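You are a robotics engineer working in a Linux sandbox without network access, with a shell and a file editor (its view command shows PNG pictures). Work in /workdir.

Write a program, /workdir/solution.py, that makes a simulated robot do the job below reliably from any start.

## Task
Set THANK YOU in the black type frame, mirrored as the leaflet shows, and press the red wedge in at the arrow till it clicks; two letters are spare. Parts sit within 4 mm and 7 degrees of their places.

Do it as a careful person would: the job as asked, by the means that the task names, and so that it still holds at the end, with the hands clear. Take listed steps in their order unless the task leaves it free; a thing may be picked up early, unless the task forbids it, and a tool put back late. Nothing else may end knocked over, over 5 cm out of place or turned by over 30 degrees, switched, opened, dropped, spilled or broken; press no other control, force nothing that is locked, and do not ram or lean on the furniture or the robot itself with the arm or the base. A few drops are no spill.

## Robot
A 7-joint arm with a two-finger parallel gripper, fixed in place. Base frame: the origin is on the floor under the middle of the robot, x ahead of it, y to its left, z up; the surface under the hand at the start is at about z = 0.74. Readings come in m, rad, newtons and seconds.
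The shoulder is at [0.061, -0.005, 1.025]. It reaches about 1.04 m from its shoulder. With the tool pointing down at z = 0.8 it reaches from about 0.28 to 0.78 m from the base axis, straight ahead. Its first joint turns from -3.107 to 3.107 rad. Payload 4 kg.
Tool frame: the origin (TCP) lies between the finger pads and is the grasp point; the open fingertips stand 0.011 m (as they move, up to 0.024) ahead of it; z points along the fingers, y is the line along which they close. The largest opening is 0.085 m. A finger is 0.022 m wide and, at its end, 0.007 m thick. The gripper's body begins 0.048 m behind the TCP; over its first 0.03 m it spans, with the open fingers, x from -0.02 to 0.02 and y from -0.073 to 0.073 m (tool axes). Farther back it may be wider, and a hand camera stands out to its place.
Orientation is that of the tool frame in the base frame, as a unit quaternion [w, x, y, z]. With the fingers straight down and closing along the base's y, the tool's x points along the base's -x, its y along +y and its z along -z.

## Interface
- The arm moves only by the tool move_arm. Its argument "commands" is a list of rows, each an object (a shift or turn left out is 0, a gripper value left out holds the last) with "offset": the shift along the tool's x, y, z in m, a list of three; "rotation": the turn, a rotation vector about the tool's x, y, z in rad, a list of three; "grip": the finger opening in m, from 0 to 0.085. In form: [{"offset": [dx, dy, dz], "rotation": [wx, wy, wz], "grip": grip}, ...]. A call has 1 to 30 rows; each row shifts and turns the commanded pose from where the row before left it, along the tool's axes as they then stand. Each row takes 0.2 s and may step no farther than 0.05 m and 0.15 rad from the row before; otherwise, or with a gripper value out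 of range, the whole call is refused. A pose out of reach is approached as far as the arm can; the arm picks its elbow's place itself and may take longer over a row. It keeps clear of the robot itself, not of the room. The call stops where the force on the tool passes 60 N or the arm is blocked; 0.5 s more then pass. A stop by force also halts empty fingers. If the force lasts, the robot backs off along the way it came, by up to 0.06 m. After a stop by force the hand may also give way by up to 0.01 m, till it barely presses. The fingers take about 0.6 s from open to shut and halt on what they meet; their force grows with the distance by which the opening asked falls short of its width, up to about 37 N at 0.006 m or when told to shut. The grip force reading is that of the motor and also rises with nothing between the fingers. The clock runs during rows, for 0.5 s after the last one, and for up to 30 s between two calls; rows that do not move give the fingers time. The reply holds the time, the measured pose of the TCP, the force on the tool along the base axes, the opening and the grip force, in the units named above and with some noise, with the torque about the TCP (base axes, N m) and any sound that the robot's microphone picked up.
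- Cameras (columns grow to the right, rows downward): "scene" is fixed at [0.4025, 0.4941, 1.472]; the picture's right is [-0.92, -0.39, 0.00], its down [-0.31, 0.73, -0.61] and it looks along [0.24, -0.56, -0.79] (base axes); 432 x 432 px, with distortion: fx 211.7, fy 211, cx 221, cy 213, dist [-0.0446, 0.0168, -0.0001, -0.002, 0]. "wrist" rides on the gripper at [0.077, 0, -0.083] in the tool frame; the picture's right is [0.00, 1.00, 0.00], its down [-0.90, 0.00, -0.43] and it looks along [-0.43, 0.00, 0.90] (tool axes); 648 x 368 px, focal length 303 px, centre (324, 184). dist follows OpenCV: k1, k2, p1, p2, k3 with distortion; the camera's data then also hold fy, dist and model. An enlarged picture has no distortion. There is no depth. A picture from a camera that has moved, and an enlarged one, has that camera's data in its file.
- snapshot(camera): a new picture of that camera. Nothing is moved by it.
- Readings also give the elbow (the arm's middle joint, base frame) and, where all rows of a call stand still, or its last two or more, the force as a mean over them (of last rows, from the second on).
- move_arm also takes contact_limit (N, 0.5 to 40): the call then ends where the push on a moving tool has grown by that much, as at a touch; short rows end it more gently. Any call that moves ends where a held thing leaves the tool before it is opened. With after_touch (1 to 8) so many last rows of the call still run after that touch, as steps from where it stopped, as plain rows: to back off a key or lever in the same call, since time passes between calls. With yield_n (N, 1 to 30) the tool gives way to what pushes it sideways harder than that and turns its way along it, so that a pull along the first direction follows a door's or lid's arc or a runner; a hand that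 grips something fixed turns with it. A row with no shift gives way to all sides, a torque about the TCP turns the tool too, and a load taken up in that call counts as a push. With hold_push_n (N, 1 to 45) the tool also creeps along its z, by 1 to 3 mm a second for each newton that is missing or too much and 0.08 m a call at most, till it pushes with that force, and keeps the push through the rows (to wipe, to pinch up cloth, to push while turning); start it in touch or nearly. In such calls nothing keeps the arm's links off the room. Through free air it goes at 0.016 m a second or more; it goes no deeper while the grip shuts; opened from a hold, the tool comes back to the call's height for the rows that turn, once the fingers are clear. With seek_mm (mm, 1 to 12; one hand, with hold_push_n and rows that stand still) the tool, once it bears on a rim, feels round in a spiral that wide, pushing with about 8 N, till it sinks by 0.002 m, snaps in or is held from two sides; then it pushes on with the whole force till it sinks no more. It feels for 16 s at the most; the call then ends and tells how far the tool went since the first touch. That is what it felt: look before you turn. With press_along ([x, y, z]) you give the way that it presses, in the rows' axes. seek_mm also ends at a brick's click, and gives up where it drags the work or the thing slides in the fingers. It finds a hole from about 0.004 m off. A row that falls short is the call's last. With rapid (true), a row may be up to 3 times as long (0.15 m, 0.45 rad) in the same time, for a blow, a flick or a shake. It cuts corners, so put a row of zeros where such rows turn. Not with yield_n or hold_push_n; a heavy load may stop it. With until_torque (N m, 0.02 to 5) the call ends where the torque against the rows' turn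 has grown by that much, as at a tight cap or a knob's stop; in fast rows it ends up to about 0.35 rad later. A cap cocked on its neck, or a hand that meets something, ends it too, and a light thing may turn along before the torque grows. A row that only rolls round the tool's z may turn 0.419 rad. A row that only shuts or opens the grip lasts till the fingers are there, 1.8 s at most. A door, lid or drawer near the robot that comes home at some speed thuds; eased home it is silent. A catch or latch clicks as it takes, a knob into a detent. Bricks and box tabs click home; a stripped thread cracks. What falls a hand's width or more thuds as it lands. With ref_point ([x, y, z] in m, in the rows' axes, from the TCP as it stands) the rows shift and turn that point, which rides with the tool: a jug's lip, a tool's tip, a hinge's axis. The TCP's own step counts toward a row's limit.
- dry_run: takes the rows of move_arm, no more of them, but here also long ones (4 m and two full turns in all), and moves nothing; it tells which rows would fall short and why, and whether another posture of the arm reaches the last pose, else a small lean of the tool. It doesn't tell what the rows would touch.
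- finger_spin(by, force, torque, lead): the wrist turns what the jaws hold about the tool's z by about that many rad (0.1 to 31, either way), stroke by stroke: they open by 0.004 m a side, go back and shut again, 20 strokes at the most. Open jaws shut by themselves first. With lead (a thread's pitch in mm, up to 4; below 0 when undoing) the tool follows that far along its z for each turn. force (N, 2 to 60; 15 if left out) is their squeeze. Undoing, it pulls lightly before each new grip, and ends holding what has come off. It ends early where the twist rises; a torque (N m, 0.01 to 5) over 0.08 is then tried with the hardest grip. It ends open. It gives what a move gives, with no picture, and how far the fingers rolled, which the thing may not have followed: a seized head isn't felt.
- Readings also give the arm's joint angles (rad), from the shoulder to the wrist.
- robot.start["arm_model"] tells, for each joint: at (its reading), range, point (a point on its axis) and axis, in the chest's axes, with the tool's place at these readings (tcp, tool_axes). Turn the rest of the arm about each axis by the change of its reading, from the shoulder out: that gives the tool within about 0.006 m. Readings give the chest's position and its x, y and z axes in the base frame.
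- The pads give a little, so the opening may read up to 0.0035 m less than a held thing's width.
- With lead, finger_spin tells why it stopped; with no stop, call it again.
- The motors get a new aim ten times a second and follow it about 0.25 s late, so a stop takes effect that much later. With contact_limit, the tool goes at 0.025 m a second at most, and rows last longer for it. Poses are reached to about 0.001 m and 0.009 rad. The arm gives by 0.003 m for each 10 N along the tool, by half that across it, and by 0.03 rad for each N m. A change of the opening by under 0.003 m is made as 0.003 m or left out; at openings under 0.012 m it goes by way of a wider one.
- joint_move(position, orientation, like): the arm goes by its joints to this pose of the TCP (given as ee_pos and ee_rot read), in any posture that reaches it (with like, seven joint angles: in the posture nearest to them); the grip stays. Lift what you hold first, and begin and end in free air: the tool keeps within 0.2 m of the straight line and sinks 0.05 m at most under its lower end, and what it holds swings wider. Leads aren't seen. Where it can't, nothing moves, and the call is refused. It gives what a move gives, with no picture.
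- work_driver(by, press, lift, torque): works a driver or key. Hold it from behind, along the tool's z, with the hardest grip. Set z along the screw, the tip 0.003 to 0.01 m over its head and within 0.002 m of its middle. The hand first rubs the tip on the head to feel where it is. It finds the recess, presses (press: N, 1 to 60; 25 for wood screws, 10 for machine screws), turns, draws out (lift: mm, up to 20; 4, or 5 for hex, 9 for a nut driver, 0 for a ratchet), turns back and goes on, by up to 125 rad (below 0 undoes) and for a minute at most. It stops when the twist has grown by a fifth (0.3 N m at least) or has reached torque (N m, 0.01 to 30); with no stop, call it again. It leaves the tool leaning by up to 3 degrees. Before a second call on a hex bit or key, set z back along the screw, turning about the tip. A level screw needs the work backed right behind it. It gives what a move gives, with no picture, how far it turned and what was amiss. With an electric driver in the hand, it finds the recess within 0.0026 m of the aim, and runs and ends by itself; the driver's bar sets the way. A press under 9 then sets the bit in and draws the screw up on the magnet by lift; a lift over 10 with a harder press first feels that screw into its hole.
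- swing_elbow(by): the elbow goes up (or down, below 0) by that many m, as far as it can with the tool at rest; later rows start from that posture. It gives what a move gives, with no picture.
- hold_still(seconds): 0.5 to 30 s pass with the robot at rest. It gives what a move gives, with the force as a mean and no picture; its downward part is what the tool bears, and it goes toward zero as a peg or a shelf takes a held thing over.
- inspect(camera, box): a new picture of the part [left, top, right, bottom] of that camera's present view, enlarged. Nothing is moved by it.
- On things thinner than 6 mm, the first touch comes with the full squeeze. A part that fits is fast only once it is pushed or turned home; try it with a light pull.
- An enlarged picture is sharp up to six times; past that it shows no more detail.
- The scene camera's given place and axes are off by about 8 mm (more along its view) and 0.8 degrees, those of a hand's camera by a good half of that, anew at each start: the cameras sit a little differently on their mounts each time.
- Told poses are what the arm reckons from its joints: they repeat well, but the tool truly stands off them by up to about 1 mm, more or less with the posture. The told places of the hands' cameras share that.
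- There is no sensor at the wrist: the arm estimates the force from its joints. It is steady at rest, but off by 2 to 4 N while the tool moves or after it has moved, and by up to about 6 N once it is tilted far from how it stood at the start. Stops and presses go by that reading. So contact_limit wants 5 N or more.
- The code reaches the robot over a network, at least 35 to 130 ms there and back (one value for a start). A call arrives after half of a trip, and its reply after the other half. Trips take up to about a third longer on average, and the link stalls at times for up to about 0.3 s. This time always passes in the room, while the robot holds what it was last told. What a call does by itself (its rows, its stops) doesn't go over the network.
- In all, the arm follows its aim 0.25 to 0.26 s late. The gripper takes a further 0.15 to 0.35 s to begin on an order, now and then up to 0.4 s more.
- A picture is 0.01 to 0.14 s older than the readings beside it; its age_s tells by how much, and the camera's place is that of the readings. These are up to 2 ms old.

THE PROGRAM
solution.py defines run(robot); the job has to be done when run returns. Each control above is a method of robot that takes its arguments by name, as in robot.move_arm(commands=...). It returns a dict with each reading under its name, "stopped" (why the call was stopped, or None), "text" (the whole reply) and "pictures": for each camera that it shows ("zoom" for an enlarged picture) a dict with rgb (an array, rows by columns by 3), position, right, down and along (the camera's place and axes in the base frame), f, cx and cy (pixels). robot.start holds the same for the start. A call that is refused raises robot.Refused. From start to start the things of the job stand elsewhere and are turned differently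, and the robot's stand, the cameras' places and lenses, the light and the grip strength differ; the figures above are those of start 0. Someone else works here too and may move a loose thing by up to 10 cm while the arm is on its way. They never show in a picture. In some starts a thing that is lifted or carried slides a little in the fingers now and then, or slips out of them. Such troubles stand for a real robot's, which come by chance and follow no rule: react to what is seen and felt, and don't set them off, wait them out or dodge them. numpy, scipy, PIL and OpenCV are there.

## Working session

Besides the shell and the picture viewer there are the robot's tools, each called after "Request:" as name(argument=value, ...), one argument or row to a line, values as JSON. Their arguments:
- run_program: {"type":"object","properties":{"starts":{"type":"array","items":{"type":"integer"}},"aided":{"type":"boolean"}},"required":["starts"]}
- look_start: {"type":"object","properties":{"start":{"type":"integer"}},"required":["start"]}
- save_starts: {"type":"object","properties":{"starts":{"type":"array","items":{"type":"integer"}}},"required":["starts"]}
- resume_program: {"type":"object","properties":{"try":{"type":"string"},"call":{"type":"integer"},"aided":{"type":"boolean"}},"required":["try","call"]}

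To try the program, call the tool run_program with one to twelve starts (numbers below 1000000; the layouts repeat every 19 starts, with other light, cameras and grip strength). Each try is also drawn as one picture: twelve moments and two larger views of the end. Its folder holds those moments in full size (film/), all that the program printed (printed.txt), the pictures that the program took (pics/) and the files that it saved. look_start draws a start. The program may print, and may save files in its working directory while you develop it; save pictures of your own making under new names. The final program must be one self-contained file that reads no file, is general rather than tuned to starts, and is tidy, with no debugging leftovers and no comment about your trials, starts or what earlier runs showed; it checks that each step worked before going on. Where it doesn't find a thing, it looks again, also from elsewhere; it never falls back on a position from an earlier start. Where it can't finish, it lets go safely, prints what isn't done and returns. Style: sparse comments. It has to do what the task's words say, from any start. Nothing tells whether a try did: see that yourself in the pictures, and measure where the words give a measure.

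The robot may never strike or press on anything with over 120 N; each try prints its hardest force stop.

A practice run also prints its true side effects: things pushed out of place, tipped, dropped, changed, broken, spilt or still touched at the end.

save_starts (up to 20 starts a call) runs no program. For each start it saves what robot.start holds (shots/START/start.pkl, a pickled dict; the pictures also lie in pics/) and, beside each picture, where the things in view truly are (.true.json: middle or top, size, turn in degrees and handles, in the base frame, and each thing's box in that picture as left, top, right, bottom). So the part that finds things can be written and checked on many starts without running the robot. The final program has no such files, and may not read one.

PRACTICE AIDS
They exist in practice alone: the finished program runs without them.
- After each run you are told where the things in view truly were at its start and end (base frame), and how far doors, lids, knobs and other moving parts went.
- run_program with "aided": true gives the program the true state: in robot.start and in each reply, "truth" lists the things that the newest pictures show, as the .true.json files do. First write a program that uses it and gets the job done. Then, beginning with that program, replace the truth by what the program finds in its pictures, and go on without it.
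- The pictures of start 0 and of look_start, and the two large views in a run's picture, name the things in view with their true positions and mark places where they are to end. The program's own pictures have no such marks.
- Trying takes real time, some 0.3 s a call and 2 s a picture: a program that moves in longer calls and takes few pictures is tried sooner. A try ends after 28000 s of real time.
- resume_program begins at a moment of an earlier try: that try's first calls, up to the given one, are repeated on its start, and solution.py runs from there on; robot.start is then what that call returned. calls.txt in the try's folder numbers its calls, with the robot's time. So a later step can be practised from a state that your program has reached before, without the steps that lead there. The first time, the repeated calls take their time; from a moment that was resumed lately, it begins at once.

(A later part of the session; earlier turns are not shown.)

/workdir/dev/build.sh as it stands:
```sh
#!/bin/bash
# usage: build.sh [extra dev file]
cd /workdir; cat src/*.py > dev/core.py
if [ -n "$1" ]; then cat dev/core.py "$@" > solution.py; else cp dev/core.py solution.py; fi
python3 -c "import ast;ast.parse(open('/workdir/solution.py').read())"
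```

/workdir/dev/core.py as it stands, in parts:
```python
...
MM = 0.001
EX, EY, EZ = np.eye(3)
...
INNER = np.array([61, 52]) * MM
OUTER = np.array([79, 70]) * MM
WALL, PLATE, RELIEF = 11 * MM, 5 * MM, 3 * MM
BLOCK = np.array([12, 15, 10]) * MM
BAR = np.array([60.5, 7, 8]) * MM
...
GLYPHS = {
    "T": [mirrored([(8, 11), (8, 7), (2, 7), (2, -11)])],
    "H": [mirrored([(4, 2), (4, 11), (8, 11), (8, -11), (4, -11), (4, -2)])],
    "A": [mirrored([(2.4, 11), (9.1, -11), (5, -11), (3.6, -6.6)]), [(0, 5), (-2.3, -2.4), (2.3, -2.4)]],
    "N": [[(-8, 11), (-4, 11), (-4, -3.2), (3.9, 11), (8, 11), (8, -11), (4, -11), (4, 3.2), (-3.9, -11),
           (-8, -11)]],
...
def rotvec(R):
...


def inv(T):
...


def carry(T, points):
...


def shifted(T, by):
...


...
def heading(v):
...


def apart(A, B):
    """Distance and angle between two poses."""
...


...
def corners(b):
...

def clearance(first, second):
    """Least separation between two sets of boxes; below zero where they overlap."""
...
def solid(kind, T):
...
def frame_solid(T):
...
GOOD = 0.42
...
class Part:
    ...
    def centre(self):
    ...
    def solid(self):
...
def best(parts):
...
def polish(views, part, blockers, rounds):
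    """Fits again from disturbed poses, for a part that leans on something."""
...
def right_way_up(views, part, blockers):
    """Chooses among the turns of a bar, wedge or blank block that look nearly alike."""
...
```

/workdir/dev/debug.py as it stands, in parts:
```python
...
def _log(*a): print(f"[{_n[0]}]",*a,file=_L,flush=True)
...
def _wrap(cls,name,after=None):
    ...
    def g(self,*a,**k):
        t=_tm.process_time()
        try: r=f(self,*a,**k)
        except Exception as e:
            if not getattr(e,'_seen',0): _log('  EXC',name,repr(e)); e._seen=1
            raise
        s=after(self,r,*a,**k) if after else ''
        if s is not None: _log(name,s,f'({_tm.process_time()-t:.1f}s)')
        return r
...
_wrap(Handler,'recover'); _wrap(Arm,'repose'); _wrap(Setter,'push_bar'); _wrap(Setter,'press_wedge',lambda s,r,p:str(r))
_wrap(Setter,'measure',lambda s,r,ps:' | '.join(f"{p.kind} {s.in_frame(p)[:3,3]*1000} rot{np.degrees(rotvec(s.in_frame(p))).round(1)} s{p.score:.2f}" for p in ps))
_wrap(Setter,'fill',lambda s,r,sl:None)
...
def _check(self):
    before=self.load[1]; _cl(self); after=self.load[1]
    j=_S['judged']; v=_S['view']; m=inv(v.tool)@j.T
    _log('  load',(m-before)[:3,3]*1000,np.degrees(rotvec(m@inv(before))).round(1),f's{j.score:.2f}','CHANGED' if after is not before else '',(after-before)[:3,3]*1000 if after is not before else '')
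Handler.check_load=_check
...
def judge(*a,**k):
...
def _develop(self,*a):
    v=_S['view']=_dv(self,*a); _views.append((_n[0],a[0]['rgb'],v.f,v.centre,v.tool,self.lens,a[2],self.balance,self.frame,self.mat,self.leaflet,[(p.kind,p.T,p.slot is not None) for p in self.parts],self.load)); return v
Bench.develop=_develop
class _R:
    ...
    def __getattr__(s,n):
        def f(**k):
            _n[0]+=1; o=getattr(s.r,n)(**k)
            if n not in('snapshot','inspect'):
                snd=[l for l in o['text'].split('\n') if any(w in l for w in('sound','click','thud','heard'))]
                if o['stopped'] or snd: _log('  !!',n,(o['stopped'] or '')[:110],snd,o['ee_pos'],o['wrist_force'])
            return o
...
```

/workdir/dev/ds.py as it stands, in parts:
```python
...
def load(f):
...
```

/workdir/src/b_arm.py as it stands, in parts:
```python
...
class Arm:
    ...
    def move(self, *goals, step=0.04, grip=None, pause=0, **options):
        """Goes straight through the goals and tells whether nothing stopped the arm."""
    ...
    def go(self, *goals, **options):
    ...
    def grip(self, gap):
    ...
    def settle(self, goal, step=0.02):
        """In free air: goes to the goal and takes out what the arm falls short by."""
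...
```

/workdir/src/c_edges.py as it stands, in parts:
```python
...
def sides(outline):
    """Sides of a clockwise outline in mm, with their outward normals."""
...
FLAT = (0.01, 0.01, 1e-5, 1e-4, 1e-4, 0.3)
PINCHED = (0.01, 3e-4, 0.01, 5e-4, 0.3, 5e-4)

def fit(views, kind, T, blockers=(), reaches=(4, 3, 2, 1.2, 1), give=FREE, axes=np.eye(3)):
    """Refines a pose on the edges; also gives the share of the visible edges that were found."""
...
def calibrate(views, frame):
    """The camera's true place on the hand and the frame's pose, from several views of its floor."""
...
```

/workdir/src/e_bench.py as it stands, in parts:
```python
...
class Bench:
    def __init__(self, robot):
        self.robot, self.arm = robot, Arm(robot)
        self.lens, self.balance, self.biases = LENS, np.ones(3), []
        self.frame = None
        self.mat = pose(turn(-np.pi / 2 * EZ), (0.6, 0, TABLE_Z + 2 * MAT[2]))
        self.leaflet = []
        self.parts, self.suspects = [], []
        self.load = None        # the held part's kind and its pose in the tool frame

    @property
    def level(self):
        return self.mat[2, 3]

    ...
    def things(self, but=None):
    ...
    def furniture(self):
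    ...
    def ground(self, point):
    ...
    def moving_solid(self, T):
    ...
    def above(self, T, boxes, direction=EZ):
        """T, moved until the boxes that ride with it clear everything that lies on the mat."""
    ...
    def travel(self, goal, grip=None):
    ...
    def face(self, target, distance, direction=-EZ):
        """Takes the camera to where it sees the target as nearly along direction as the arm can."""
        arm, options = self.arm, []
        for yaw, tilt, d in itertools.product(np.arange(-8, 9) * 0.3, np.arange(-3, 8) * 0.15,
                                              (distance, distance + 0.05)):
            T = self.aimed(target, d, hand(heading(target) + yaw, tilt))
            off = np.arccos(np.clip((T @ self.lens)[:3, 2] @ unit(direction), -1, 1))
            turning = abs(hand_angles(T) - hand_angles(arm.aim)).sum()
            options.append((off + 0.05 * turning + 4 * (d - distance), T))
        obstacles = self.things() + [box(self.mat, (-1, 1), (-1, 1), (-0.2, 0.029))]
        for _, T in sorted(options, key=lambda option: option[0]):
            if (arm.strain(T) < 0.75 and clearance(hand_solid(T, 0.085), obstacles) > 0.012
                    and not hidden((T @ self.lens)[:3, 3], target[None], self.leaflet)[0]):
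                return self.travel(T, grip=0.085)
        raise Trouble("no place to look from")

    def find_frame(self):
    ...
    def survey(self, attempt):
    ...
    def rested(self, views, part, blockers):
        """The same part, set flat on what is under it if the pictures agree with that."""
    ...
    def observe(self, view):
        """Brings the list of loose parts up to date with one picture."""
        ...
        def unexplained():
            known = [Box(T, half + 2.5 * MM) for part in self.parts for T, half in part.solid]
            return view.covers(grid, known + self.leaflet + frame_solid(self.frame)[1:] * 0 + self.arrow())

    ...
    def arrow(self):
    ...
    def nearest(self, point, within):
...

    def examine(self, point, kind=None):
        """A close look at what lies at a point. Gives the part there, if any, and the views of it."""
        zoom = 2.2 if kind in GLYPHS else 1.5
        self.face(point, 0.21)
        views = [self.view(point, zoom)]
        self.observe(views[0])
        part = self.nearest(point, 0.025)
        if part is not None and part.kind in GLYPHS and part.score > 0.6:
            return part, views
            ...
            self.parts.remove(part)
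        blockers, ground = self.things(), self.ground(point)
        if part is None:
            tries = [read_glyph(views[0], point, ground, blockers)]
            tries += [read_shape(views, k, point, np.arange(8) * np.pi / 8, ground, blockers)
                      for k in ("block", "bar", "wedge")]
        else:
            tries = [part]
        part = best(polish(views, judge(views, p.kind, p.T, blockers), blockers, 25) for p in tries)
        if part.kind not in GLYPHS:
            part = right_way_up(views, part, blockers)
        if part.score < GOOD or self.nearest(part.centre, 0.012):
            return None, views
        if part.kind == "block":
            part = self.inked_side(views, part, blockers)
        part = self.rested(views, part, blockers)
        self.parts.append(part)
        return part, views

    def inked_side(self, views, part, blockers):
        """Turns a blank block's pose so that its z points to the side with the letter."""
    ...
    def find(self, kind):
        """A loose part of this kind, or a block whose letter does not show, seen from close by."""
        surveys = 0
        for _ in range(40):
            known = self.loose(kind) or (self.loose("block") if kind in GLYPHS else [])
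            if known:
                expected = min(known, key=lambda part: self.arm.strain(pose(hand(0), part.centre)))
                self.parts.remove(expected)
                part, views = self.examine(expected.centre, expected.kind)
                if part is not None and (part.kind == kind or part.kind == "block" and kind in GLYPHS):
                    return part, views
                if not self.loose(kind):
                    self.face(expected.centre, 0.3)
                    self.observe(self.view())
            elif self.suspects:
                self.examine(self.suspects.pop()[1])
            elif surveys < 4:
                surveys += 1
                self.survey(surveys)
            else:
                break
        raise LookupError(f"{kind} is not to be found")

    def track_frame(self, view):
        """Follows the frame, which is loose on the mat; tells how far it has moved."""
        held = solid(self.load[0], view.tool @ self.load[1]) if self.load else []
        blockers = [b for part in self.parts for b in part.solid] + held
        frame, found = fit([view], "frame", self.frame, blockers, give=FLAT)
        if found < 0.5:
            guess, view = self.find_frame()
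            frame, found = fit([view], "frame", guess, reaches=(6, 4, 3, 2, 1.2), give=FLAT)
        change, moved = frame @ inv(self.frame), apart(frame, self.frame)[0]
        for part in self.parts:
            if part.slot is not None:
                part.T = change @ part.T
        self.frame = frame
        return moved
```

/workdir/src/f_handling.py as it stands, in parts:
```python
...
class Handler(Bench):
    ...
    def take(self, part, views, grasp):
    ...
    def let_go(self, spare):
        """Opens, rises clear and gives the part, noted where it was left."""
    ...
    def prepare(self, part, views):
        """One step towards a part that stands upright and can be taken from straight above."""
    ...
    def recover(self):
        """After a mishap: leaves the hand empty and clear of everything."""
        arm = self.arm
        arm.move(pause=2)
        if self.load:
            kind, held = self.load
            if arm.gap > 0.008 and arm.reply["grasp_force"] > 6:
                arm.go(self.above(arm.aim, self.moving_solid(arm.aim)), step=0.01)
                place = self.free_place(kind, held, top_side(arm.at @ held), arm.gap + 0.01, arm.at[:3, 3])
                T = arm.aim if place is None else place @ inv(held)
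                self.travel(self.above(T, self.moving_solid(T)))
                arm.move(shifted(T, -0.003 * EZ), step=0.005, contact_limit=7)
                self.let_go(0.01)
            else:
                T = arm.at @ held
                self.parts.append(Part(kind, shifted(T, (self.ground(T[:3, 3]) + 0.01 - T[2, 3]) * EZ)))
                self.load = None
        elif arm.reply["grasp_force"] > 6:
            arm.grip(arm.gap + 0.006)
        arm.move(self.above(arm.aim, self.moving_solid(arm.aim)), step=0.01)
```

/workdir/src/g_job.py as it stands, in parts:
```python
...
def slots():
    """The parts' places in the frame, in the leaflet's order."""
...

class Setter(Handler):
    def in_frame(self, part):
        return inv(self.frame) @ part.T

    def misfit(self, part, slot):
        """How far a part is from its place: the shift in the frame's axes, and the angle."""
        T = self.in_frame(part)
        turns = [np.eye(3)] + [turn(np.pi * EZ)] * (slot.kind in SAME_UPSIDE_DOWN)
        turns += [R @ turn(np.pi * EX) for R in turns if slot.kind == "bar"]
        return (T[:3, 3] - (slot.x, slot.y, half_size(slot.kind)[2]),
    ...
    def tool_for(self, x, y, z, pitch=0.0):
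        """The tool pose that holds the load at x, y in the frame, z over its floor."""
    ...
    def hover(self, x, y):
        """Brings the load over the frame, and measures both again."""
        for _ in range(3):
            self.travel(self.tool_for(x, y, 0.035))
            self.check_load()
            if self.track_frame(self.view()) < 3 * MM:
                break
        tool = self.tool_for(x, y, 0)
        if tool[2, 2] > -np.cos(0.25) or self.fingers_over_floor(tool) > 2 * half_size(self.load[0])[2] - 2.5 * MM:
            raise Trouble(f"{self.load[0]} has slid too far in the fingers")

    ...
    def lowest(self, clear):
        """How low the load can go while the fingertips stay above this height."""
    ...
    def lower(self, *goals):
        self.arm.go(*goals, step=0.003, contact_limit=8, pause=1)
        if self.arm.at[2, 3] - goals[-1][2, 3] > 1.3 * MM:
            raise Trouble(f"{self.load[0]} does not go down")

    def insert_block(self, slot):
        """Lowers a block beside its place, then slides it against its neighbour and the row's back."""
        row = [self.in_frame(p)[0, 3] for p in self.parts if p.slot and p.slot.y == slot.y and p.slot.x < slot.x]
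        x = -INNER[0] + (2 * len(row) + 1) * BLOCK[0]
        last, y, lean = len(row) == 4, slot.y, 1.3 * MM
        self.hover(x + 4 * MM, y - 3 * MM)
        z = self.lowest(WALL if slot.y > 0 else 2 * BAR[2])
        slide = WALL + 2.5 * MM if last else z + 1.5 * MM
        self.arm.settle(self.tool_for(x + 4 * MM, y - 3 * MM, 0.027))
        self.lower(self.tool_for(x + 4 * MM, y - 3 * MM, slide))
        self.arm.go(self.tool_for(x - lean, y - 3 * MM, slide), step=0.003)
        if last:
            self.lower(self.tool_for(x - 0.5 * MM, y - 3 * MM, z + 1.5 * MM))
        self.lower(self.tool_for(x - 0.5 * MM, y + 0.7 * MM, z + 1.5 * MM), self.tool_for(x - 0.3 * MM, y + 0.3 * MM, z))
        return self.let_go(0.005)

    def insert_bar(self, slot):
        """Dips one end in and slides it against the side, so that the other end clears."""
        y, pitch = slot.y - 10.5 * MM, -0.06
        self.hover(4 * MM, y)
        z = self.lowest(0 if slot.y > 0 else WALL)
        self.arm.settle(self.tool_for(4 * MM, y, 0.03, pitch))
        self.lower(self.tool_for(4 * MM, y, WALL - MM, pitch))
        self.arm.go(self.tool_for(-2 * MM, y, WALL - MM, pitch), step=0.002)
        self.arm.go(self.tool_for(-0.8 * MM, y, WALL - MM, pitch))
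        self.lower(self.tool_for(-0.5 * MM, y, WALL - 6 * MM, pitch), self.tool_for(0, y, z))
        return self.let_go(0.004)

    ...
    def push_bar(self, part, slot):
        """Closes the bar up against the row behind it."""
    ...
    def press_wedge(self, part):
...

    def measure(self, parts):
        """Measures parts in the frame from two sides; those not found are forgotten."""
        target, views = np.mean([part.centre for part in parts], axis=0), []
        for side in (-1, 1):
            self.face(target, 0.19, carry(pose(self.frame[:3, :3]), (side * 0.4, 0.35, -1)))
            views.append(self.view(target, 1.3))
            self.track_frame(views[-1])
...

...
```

View /workdir/runs/009_start1/film.png

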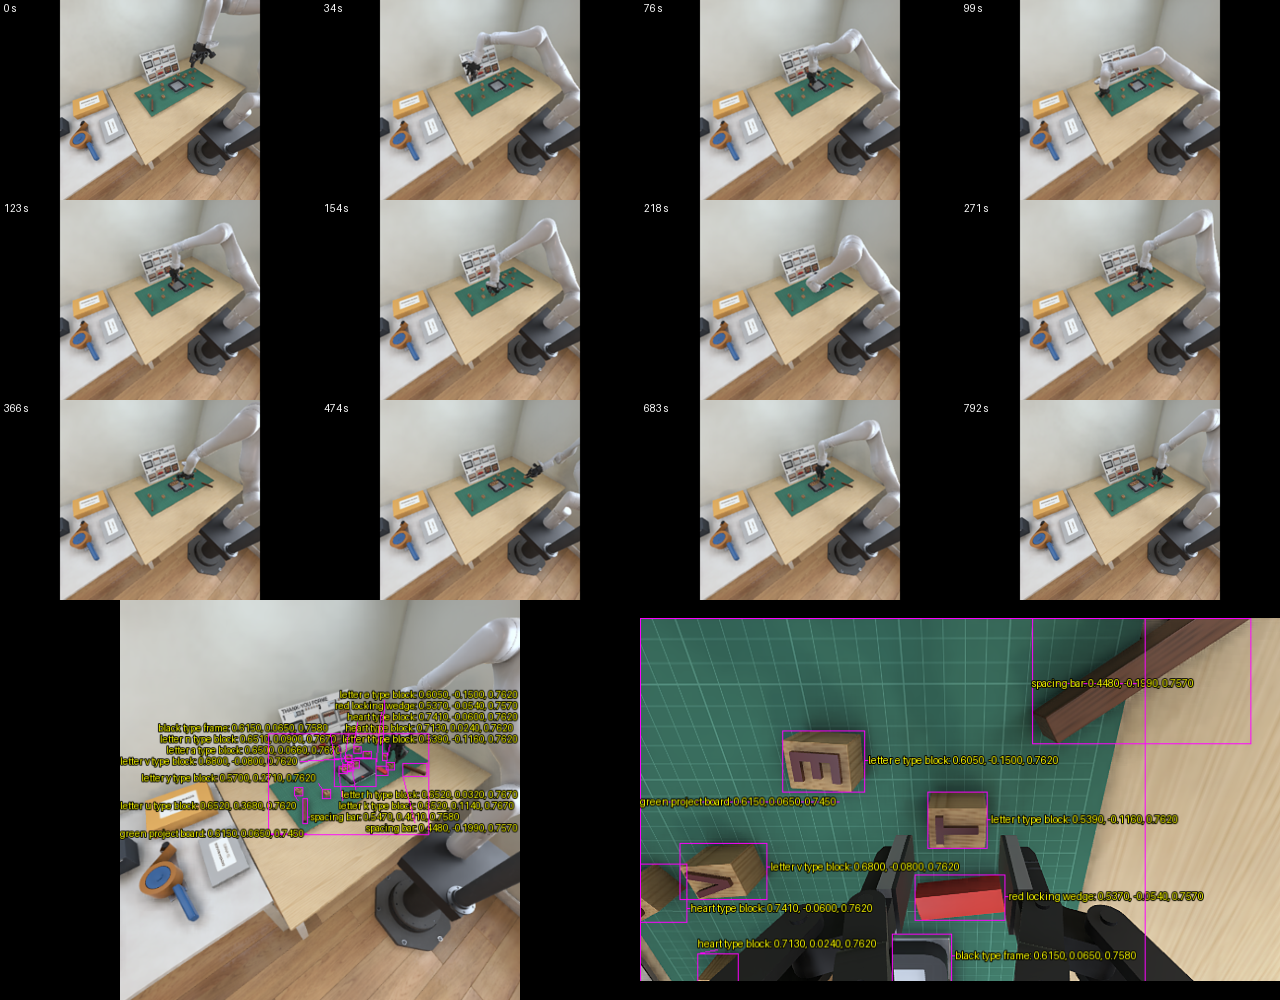

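```bash
cd /workdir; ls runs/009_start1/pics | grep png | tr '\n' ' ' | cut -c1-3000; sed -n 183,195p runs/009_start1/calls.txt | cut -c1-200; cat mont.py
```

```text
000_scene.png 000_wrist.png 003_wrist.png 007_wrist.png 010_wrist.png 013_wrist.png 015_wrist.png 019_wrist.png 021_wrist.png 024_wrist.png 026_wrist.png 029_wrist.png 031_wrist.png 033_wrist.png 036_wrist.png 039_zoom.png 041_zoom.png 050_zoom.png 051_wrist.png 062_zoom.png 066_zoom.png 068_zoom.png 071_zoom.png 079_zoom.png 089_zoom.png 091_zoom.png 098_zoom.png 099_wrist.png 120_zoom.png 122_zoom.png 129_zoom.png 130_wrist.png 141_zoom.png 143_wrist.png 145_zoom.png 147_zoom.png 151_zoom.png 161_zoom.png 162_wrist.png 173_zoom.png 175_wrist.png 179_zoom.png 181_zoom.png 183_zoom.png 192_zoom.png 193_wrist.png 202_zoom.png 204_zoom.png 206_zoom.png 209_zoom.png 217_zoom.png 218_wrist.png 220_wrist.png 224_zoom.png 227_zoom.png 229_zoom.png 232_zoom.png 235_zoom.png 240_zoom.png 244_zoom.png 247_zoom.png 250_wrist.png 253_zoom.png 255_zoom.png 257_zoom.png 260_zoom.png 263_zoom.png 265_zoom.png 268_zoom.png 275_zoom.png 281_zoom.png 283_zoom.png 287_zoom.png 289_zoom.png 293_zoom.png 295_zoom.png 305_zoom.png 313_zoom.png 316_zoom.png 325_zoom.png 326_wrist.png 328_wrist.png 332_zoom.png 335_zoom.png 338_zoom.png 341_wrist.png 343_zoom.png 346_zoom.png 348_zoom.png 351_zoom.png 353_zoom.png 356_zoom.png 359_zoom.png 362_zoom.png 366_zoom.png 373_zoom.png 381_zoom.png 383_zoom.png 389_zoom.png 390_wrist.png 406_zoom.png 408_zoom.png 416_zoom.png 417_wrist.png 429_zoom.png 431_zoom.png 439_zoom.png 440_wrist.png 452_zoom.png 455_zoom.png 461_zoom.png 462_wrist.png 473_zoom.png 475_zoom.png 483_zoom.png 484_wrist.png 496_zoom.png 498_zoom.png 504_zoom.png 505_wrist.png 
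183 259.3 s move_arm
184 260.5 s move_arm
185 262.8 s move_arm
186 262.9 s inspect
187 262.9 s snapshot
188 264.9 s move_arm
189 265.0 s snapshot
190 266.2 s move_arm
191 266.9 s move_arm
192 268.3 s move_arm
193 268.4 s inspect
194 271.5 s move_arm
195 271.5 s inspect
import cv2,numpy as np,sys
def mont(ims,cols=2):
    ims=list(ims)
    h=max(i.shape[0] for i in ims);w=max(i.shape[1] for i in ims)
    ims=[cv2.copyMakeBorder(i,0,h-i.shape[0],0,w-i.shape[1],cv2.BORDER_CONSTANT) for i in ims]
    while len(ims)%cols: ims.append(ims[0]*0)
    return np.vstack([np.hstack(ims[k:k+cols]) for k in range(0,len(ims),cols)])
if __name__=='__main__':
    cv2.imwrite(sys.argv[1],mont([cv2.imread(f) for f in sys.argv[3:]],int(sys.argv[2])))
```

```bash
cd /workdir/runs/009_start1/pics; python3 /workdir/mont.py /workdir/v/a.png 2 192_zoom.png 193_wrist.png 217_zoom.png 218_wrist.png 220_wrist.png 326_wrist.png 204_zoom.png 206_zoom.png
```

```text
(no output)
```

View /workdir/v/a.png

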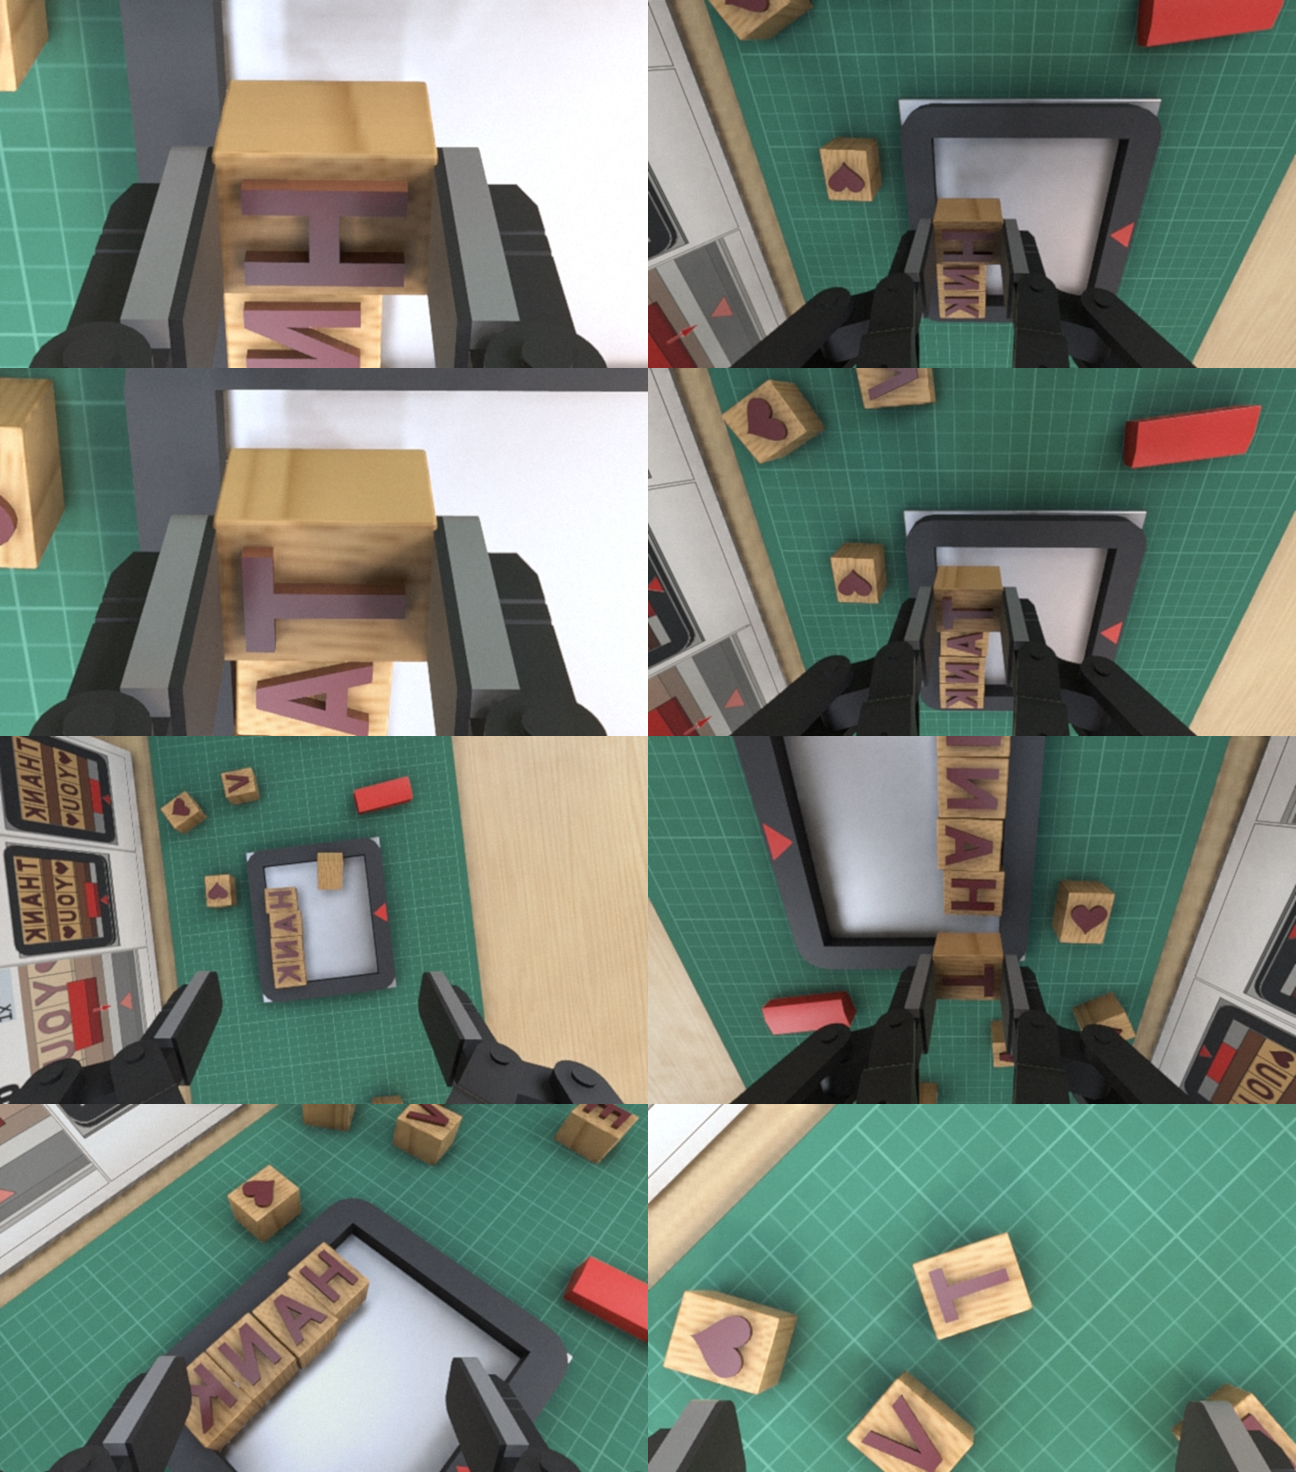

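```bash
cd /workdir; python3 - <<'E'
import re
def sub(f,a,b):
    s=open(f).read(); assert s.count(a)==1,(f,a,s.count(a)); open(f,'w').write(s.replace(a,b))
f='src/e_bench.py'
sub(f,"return self.travel(T, grip=0.085)","return self.travel(T, grip=None if self.load else 0.085)")
sub(f,"known + self.leaflet + frame_solid(self.frame)[1:] * 0 + self.arrow())","known + self.leaflet + self.arrow())")
sub(f,"""        part = best(polish(views, judge(views, p.kind, p.T, blockers), blockers, 25) for p in tries)
        if part.kind not in GLYPHS:
            part = right_way_up(views, part, blockers)
        if part.score < GOOD or self.nearest(part.centre, 0.012):
            return None, views
        if part.kind == "block":
            part = self.inked_side(views, part, blockers)
        part = self.rested(views, part, blockers)
""","""        tries = [polish(views, judge(views, p.kind, p.T, blockers), blockers, 25) for p in tries]
        part = max(tries, key=lambda p: p.score * self.has_room(p))
        if part.kind not in GLYPHS:
            part = right_way_up(views, part, blockers)
        if part.kind == "block" and part.score > GOOD and self.has_room(part):
            part = self.inked_side(views, part, blockers)
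        if part.score < GOOD or not self.has_room(part):
            return None, views
        part = self.rested(views, part, blockers)
""")
sub(f,"""    def examine(self, point""","""    def has_room(self, part):
        return clearance(part.solid[:1], self.things(part) + self.furniture()) > -5 * MM

    def look_round(self, point):
        self.face(point, 0.3)
        self.observe(self.view())

    def examine(self, point""")
sub(f,"""                    self.face(expected.centre, 0.3)
                    self.observe(self.view())
""","""                    self.look_round(expected.centre)
""")
s=open(f).read(); i=s.index("    def track_frame")
s=s[:i]+'''    def track_frame(self, views):
        """Follows the frame, which is loose on the mat; tells how far it has moved."""
        held = solid(self.load[0], views[-1].tool @ self.load[1]) if self.load else []
        blockers = [b for part in self.parts for b in part.solid] + held
        frame, found = fit(views, "frame", self.frame, blockers, reaches=(1.2, 1), give=STEADY)
        moved, found_moved = fit(views, "frame", self.frame, blockers, give=FLAT)
        if found_moved > found + 0.15:
            frame, found = moved, found_moved
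        if found < 0.25:
            guess, view = self.find_frame()
            frame, found = fit([view], "frame", guess, reaches=(6, 4, 3, 2, 1.2), give=FLAT)
        change, distance = frame @ inv(self.frame), apart(frame, self.frame)[0]
        for part in self.parts:
            if part.slot is not None:
                part.T = change @ part.T
        self.frame = frame
        return distance


'''
open(f,'w').write(s)
sub('src/c_edges.py',"PINCHED =","STEADY = (3e-5, 3e-5, 1e-6, 1e-5, 1e-5, 3e-4)\nPINCHED =")
f='src/f_handling.py'
sub(f,"""            else:
                T = arm.at @ held
                self.parts.append(Part(kind, shifted(T, (self.ground(T[:3, 3]) + 0.01 - T[2, 3]) * EZ)))
                self.load = None
        elif arm.reply["grasp_force"] > 6:
            arm.grip(arm.gap + 0.006)
        arm.move(self.above(arm.aim, self.moving_solid(arm.aim)), step=0.01)
""","""            self.load = None
        elif arm.reply["grasp_force"] > 6:
            arm.grip(arm.gap + 0.006)
        arm.move(self.above(arm.aim, self.moving_solid(arm.aim)), step=0.01)
""")
f='src/g_job.py'
sub(f,"if self.track_frame(self.view()) < 3 * MM","if self.track_frame([self.view()]) < 3 * MM")
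sub(f,"goals[-1][2, 3] > 1.3 * MM","goals[-1][2, 3] > 2.5 * MM")
s=open(f).read()
i=s.index("    def insert_block"); j=s.index("    def insert_bar")
s=s[:i]+'''    def insert_block(self, slot):
        """Lowers a block beside its place, then slides it against its neighbour and the row's back."""
        row = [part for part in self.set_parts() if part.slot.y == slot.y]
        x, y = (2 * len(row) + 1) * BLOCK[0] - INNER[0], slot.y
        ends = [carry(inv(self.frame), corners(part.solid[0]))[:, 0].max() + BLOCK[0] for part in row]
        entry = max([x] + ends) + 4 * MM
        self.hover(entry, y - 3 * MM)
        z = self.lowest(WALL if slot.y > 0 else 2 * BAR[2])
        over_wall = entry + BLOCK[0] > INNER[0] - 4 * MM
        slide = WALL + 2.5 * MM if over_wall else z + 1.5 * MM
        self.arm.settle(self.tool_for(entry, y - 3 * MM, 0.027))
        self.lower(self.tool_for(entry, y - 3 * MM, slide))
        self.arm.go(self.tool_for(x - 1.3 * MM, y - 3 * MM, slide), step=0.003)
        if over_wall:
            self.lower(self.tool_for(x - 0.5 * MM, y - 3 * MM, z + 1.5 * MM))
        self.lower(self.tool_for(x - 0.5 * MM, y + 0.7 * MM, z + 1.5 * MM), self.tool_for(x, y, z))
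        return self.let_go(0.005)

'''+s[j:]
i=s.index("    def measure")
s=s[:i]+'''    def measure(self):
        """Measures the frame and what is in it, from two sides."""
        target, views = carry(self.frame, (0, 0.005, 0.015)), []
        for side in (-1, 1):
            self.face(target, 0.19, self.frame[:3, :3] @ (side * 0.4, 0.35, -1))
            views.append(self.view(target, 1.2))
        self.track_frame(views)
        for part in self.parts:
            if self.over_frame(part.centre):
                now = judge(views, part.kind, part.T, self.things(part), reaches=(3, 2, 1.2, 1))
                part.T, part.score = now.T, now.score
        return views

    def over_frame(self, point):
        return (abs(carry(inv(self.frame), point)[:2]) < OUTER).all()

    def set_parts(self):
        return [part for part in self.parts if part.slot]

    def seated(self, part, slot, slack=(3 * MM, 2.5 * MM, 1.5 * MM), skew=0.09):
        shift, angle = self.misfit(part, slot)
        return part.kind == slot.kind and part.score > 0.3 and (abs(shift) < slack).all() and angle < skew

    def review(self):
        """Works out how many places, from the first on, hold their parts well enough to go on."""
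        views = self.measure()
        self.parts = [part for part in self.parts if part.score > 0.3 or not self.over_frame(part.centre)]
        for part in self.parts:
            part.slot = None
        self.observe(views[0])
        for slot in SLOTS:
            slack = {"bar": (3, 15, 2), "wedge": (4, 3, 9)}.get(slot.kind, (11, 6, 2))
            fitting = [part for part in self.parts if self.seated(part, slot, np.array(slack) * MM, 0.2)]
            if not fitting:
                break
            fitting[0].slot = slot

    def fill(self, slot):
        """One go at a place; it may end with a part only turned over or brought nearer."""
        part, views = self.find(slot.kind)
        grasps = self.grasps(part, "set") if part.kind == slot.kind else []
        if not grasps:
            return self.prepare(part, views)
        self.take(part, views, grasps[0])
        {"bar": self.insert_bar, "wedge": self.insert_wedge}.get(slot.kind, self.insert_block)(slot)
        self.review()

    def clear_out(self, stray):
        self.parts.remove(stray)
        part, views = self.examine(stray.centre, stray.kind)
        if part is not None:
            self.prepare(part, views)

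    def step(self):
        """Does the next thing that the forme needs."""
        placed = sorted(self.set_parts(), key=lambda part: SLOTS.index(part.slot))
        last = placed[-1] if placed else None
        strays = [part for part in self.parts if not part.slot and self.over_frame(part.centre)]
        if last and last.kind == "wedge":
            self.clicked |= self.press_wedge(last)
            self.review()
        elif len(strays) > 1 or strays and strays[0].kind not in (SLOTS[len(placed)].kind, "block"):
            self.clear_out(max(strays, key=lambda part: part.centre[2] + 0.1 * self.in_frame(part)[0, 3]))
        elif last and last.kind == "bar" and not self.seated(last, last.slot, (3 * MM, 1.3 * MM, 2 * MM), 0.025):
            self.push_bar(last, last.slot)
            self.review()
        else:
            self.fill(SLOTS[len(placed)])

    def done(self):
        placed = self.set_parts()
        return len(placed) == len(SLOTS) and self.clicked and all(self.seated(p, p.slot) for p in placed)

    def set_all(self):
        self.calibrate()
        self.survey(0)
        goes = [0] * (len(SLOTS) + 1)
        while not self.done():
            count = len(self.set_parts())
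            goes[count] += 1
            if goes[count] > (3 if count == len(SLOTS) else 10):
                raise LookupError("no progress")
            try:
                self.step()
            except Trouble as trouble:
                print(trouble)
                point = self.arm.at[:3, 3].copy()
                point[2] = self.level
                self.recover()
                self.review()
                self.look_round(point)


def run(robot):
    setter = Setter(robot)
    setter.set_all()
'''
s=s.replace('''class Setter(Handler):
''','''SLOTS = slots()


class Setter(Handler):
    clicked = False

''')
open(f,'w').write(s)
f='dev/debug.py'
sub(f,"self.mat,self.leaflet,","self.mat,[tuple(b) for b in self.leaflet],")
sub(f,"""lambda s,r,ps:' | '.join(f"{p.kind} {s.in_frame(p)[:3,3]*1000} rot{np.degrees(rotvec(s.in_frame(p))).round(1)} s{p.score:.2f}" for p in ps))""",
"""lambda s,r:' | '.join(f"{p.kind[:2]} {' '.join(f'{v:.1f}' for v in s.in_frame(p)[:3,3]*1000)} a{(np.degrees(heading(s.in_frame(p)[:3,0]))+90)%180-90:.0f} s{p.score:.2f}" for p in s.parts if s.over_frame(p.centre)))""")
sub(f,"""    j=_S['judged']; v=_S['view']; m=inv(v.tool)@j.T
    _log('  load',(m-before)[:3,3]*1000,np.degrees(rotvec(m@inv(before))).round(1),f's{j.score:.2f}','CHANGED' if after is not before else '',(after-before)[:3,3]*1000 if after is not before else '')""",
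"""    if after is not before: _log('  load CHANGED',(after-before)[:3,3]*1000,np.degrees(rotvec(after@inv(before))).round(1))""")
sub(f,"if o['stopped'] or snd: _log('  !!',n,(o['stopped'] or '')[:110],snd,","if o['stopped'] or snd: _log('  !!',n,(o['stopped'] or '')[:50],[l[-120:] for l in snd],")
sub(f,"_log('  EXC',name,repr(e))","_log('  EXC',name,repr(e)[:90])")
E
dev/build.sh dev/debug.py
```

```text
(no output)
```

Request:
run_program(
  starts=[1,3],
)

```text
start 1: the program crashed; ended at 1101 s after 697 calls; force stops 0; side effects: none; picture: runs/010_start1/film.png
truly, at the start (base frame, m): letter t type block middle [0.7, -0.126, 0.762], turned -26.0 degrees; letter h type block middle [0.65, 0.219, 0.762], turned 89.0 degrees; letter a type block middle [0.7, -0.204, 0.762], turned -2.0 degrees; letter n type block middle [0.685, 0.422, 0.762], turned 16.0 degrees; letter k type block middle [0.71, 0.185, 0.762], turned 83.0 degrees; heart type block middle [0.713, 0.024, 0.762], turned -2.0 degrees; letter y type block middle [0.57, 0.271, 0.762], turned -92.0 degrees; letter o type block middle [0.689, -0.274, 0.762], turned -133.0 degrees; letter u type block middle [0.652, 0.368, 0.762], turned -75.0 degrees; heart type block middle [0.741, -0.06, 0.762], turned 119.0 degrees; spacing bar middle [0.547, 0.401, 0.758], turned 149.0 degrees; spacing bar middle [0.449, -0.2, 0.757], turned 32.0 degrees; red locking wedge middle [0.537, -0.054, 0.757], turned 8.0 degrees; black type frame middle [0.615, 0.065, 0.758], turned -90.0 degrees; green project board middle [0.615, 0.065, 0.745], turned -90.0 degrees; letter e type block middle [0.605, -0.15, 0.762], turned -94.0 degrees
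truly, at the end (base frame, m): letter t type block middle [0.656, 0.018, 0.767], turned -90.0 degrees; letter h type block middle [0.656, 0.042, 0.767], turned 90.0 degrees; letter a type block middle [0.656, 0.066, 0.767], turned -90.0 degrees; letter n type block middle [0.656, 0.09, 0.767], turned 90.0 degrees; letter k type block middle [0.656, 0.114, 0.767], turned -90.0 degrees; heart type block middle [0.612, 0.115, 0.767], turned -90.0 degrees; letter y type block middle [0.612, 0.042, 0.767], turned -90.0 degrees; letter o type block middle [0.612, 0.066, 0.767], turned -90.0 degrees; letter u type block middle [0.612, 0.091, 0.767], turned -90.0 degrees; heart type block middle [0.612, 0.018, 0.767], turned -90.0 degrees; spacing bar middle [0.59, 0.066, 0.763], turned 90.0 degrees; spacing bar middle [0.634, 0.066, 0.763], turned 90.0 degrees; red locking wedge middle [0.537, -0.054, 0.757], turned 8.0 degrees; black type frame middle [0.619, 0.066, 0.758], turned -90.0 degrees; green project board middle [0.615, 0.065, 0.745], turned -90.0 degrees; letter v type block middle [0.68, -0.08, 0.762], turned -85.0 degrees
bar does not go down
stopped in row 6: the force on the tool changed by as much as was asked; the commanded pose now lies on the row's line, as far along as the tool got
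the fingers do not get down round heart
heart cannot be taken where it lies
bar cannot be taken where it lies
bar cannot be taken where it lies
bar cannot be taken where it lies
bar cannot be taken where it lies
bar cannot be taken where it lies
bar cannot be taken where it lies
bar cannot be taken where it lies
bar cannot be taken where it lies
bar cannot be taken where it lies
Traceback (most recent call last):
  File "solution.py", line 1508, in run
    try: _run(_R(robot))
         ~~~~^^^^^^^^^^^
  File "solution.py", line 1439, in run
    setter.set_all()
    ~~~~~~~~~~~~~~^^
  File "solution.py", line 1425, in set_all
    raise LookupError("no progress")
LookupError: no progress

start 3: the program crashed; ended at 1257 s after 797 calls; force stops 0; side effects: none; picture: runs/010_start3/film.png
truly, at the start (base frame, m): letter t type block middle [0.573, -0.356, 0.762], turned -122.0 degrees; letter h type block middle [0.74, -0.151, 0.762], turned 104.0 degrees; letter n type block middle [0.607, 0.13, 0.762], turned -3.0 degrees; letter k type block middle [0.716, -0.099, 0.762], turned -118.0 degrees; heart type block middle [0.744, -0.392, 0.762], turned -91.0 degrees; letter y type block middle [0.709, -0.005, 0.762], turned -35.0 degrees; letter o type block middle [0.568, -0.546, 0.762], turned 91.0 degrees; letter u type block middle [0.69, 0.075, 0.762], turned 37.0 degrees; heart type block middle [0.605, -0.04, 0.762], turned -95.0 degrees; spacing bar middle [0.4, -0.119, 0.748], turned 43.0 degrees; spacing bar middle [0.437, -0.426, 0.754], turned -70.0 degrees; red locking wedge middle [0.485, -0.249, 0.757], turned 113.0 degrees; black type frame middle [0.615, -0.185, 0.758], turned -90.0 degrees; green project board middle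 [0.615, -0.185, 0.745], turned -90.0 degrees; letter e type block middle [0.605, -0.4, 0.762], turned -94.0 degrees; letter v type block middle [0.68, -0.33, 0.762], turned -85.0 degrees
truly, at the end (base frame, m): letter t type block middle [0.659, -0.234, 0.767], turned -90.0 degrees; letter h type block middle [0.659, -0.21, 0.767], turned 90.0 degrees; letter a type block middle [0.659, -0.186, 0.767], turned -90.0 degrees; letter n type block middle [0.659, -0.16, 0.767], turned -90.0 degrees; letter k type block middle [0.659, -0.136, 0.767], turned -90.0 degrees; heart type block middle [0.614, -0.234, 0.767], turned -90.0 degrees; letter y type block middle [0.615, -0.21, 0.767], turned -90.0 degrees; letter o type block middle [0.615, -0.186, 0.767], turned 90.0 degrees; letter u type block middle [0.615, -0.16, 0.767], turned -90.0 degrees; heart type block middle [0.615, -0.136, 0.767], turned -90.0 degrees; spacing bar middle [0.565, -0.064, 0.758], turned 180.0 degrees; spacing bar middle [0.637, -0.185, 0.763], turned 90.0 degrees; red locking wedge middle [0.485, -0.249, 0.757], turned 113.0 degrees; letter v type block middle [0.68, -0.33, 0.762], turned -85.0 degrees; black type frame middle [0.622, -0.185, 0.758], turned -90.0 degrees; letter e type block middle [0.605, -0.4, 0.762], turned -94.0 degrees
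stopped in row 7: the held thing left the tool; the commanded pose is now the measured one
bar does not go down
stopped in row 6: the held thing left the tool; the commanded pose is now the measured one
bar does not go down
stopped in row 3: the held thing left the tool; the commanded pose is now the measured one
bar does not go down
stopped in row 6: the force on the tool changed by as much as was asked; the commanded pose now lies on the row's line, as far along as the tool got
bar cannot be taken where it lies
stopped in row 6: the force on the tool changed by as much as was asked; the commanded pose now lies on the row's line, as far along as the tool got
bar cannot be taken where it lies
stopped in row 12: the held thing left the tool; the commanded pose is now the measured one
stopped in row 5: the force on the tool changed by as much as was asked; the commanded pose now lies on the row's line, as far along as the tool got
bar does not go down
bar does not go down
heart cannot be taken where it lies
stopped in row 4: the force on the tool changed by as much as was asked; the commanded pose now lies on the row's line, as far along as the tool got
heart cannot be taken where it lies
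Traceback (most recent call last):
  File "solution.py", line 1508, in run
    try: _run(_R(robot))
         ~~~~^^^^^^^^^^^
  File "solution.py", line 1439, in run
    setter.set_all()
    ~~~~~~~~~~~~~~^^
  File "solution.py", line 1425, in set_all
    raise LookupError("no progress")
LookupError: no progress
```

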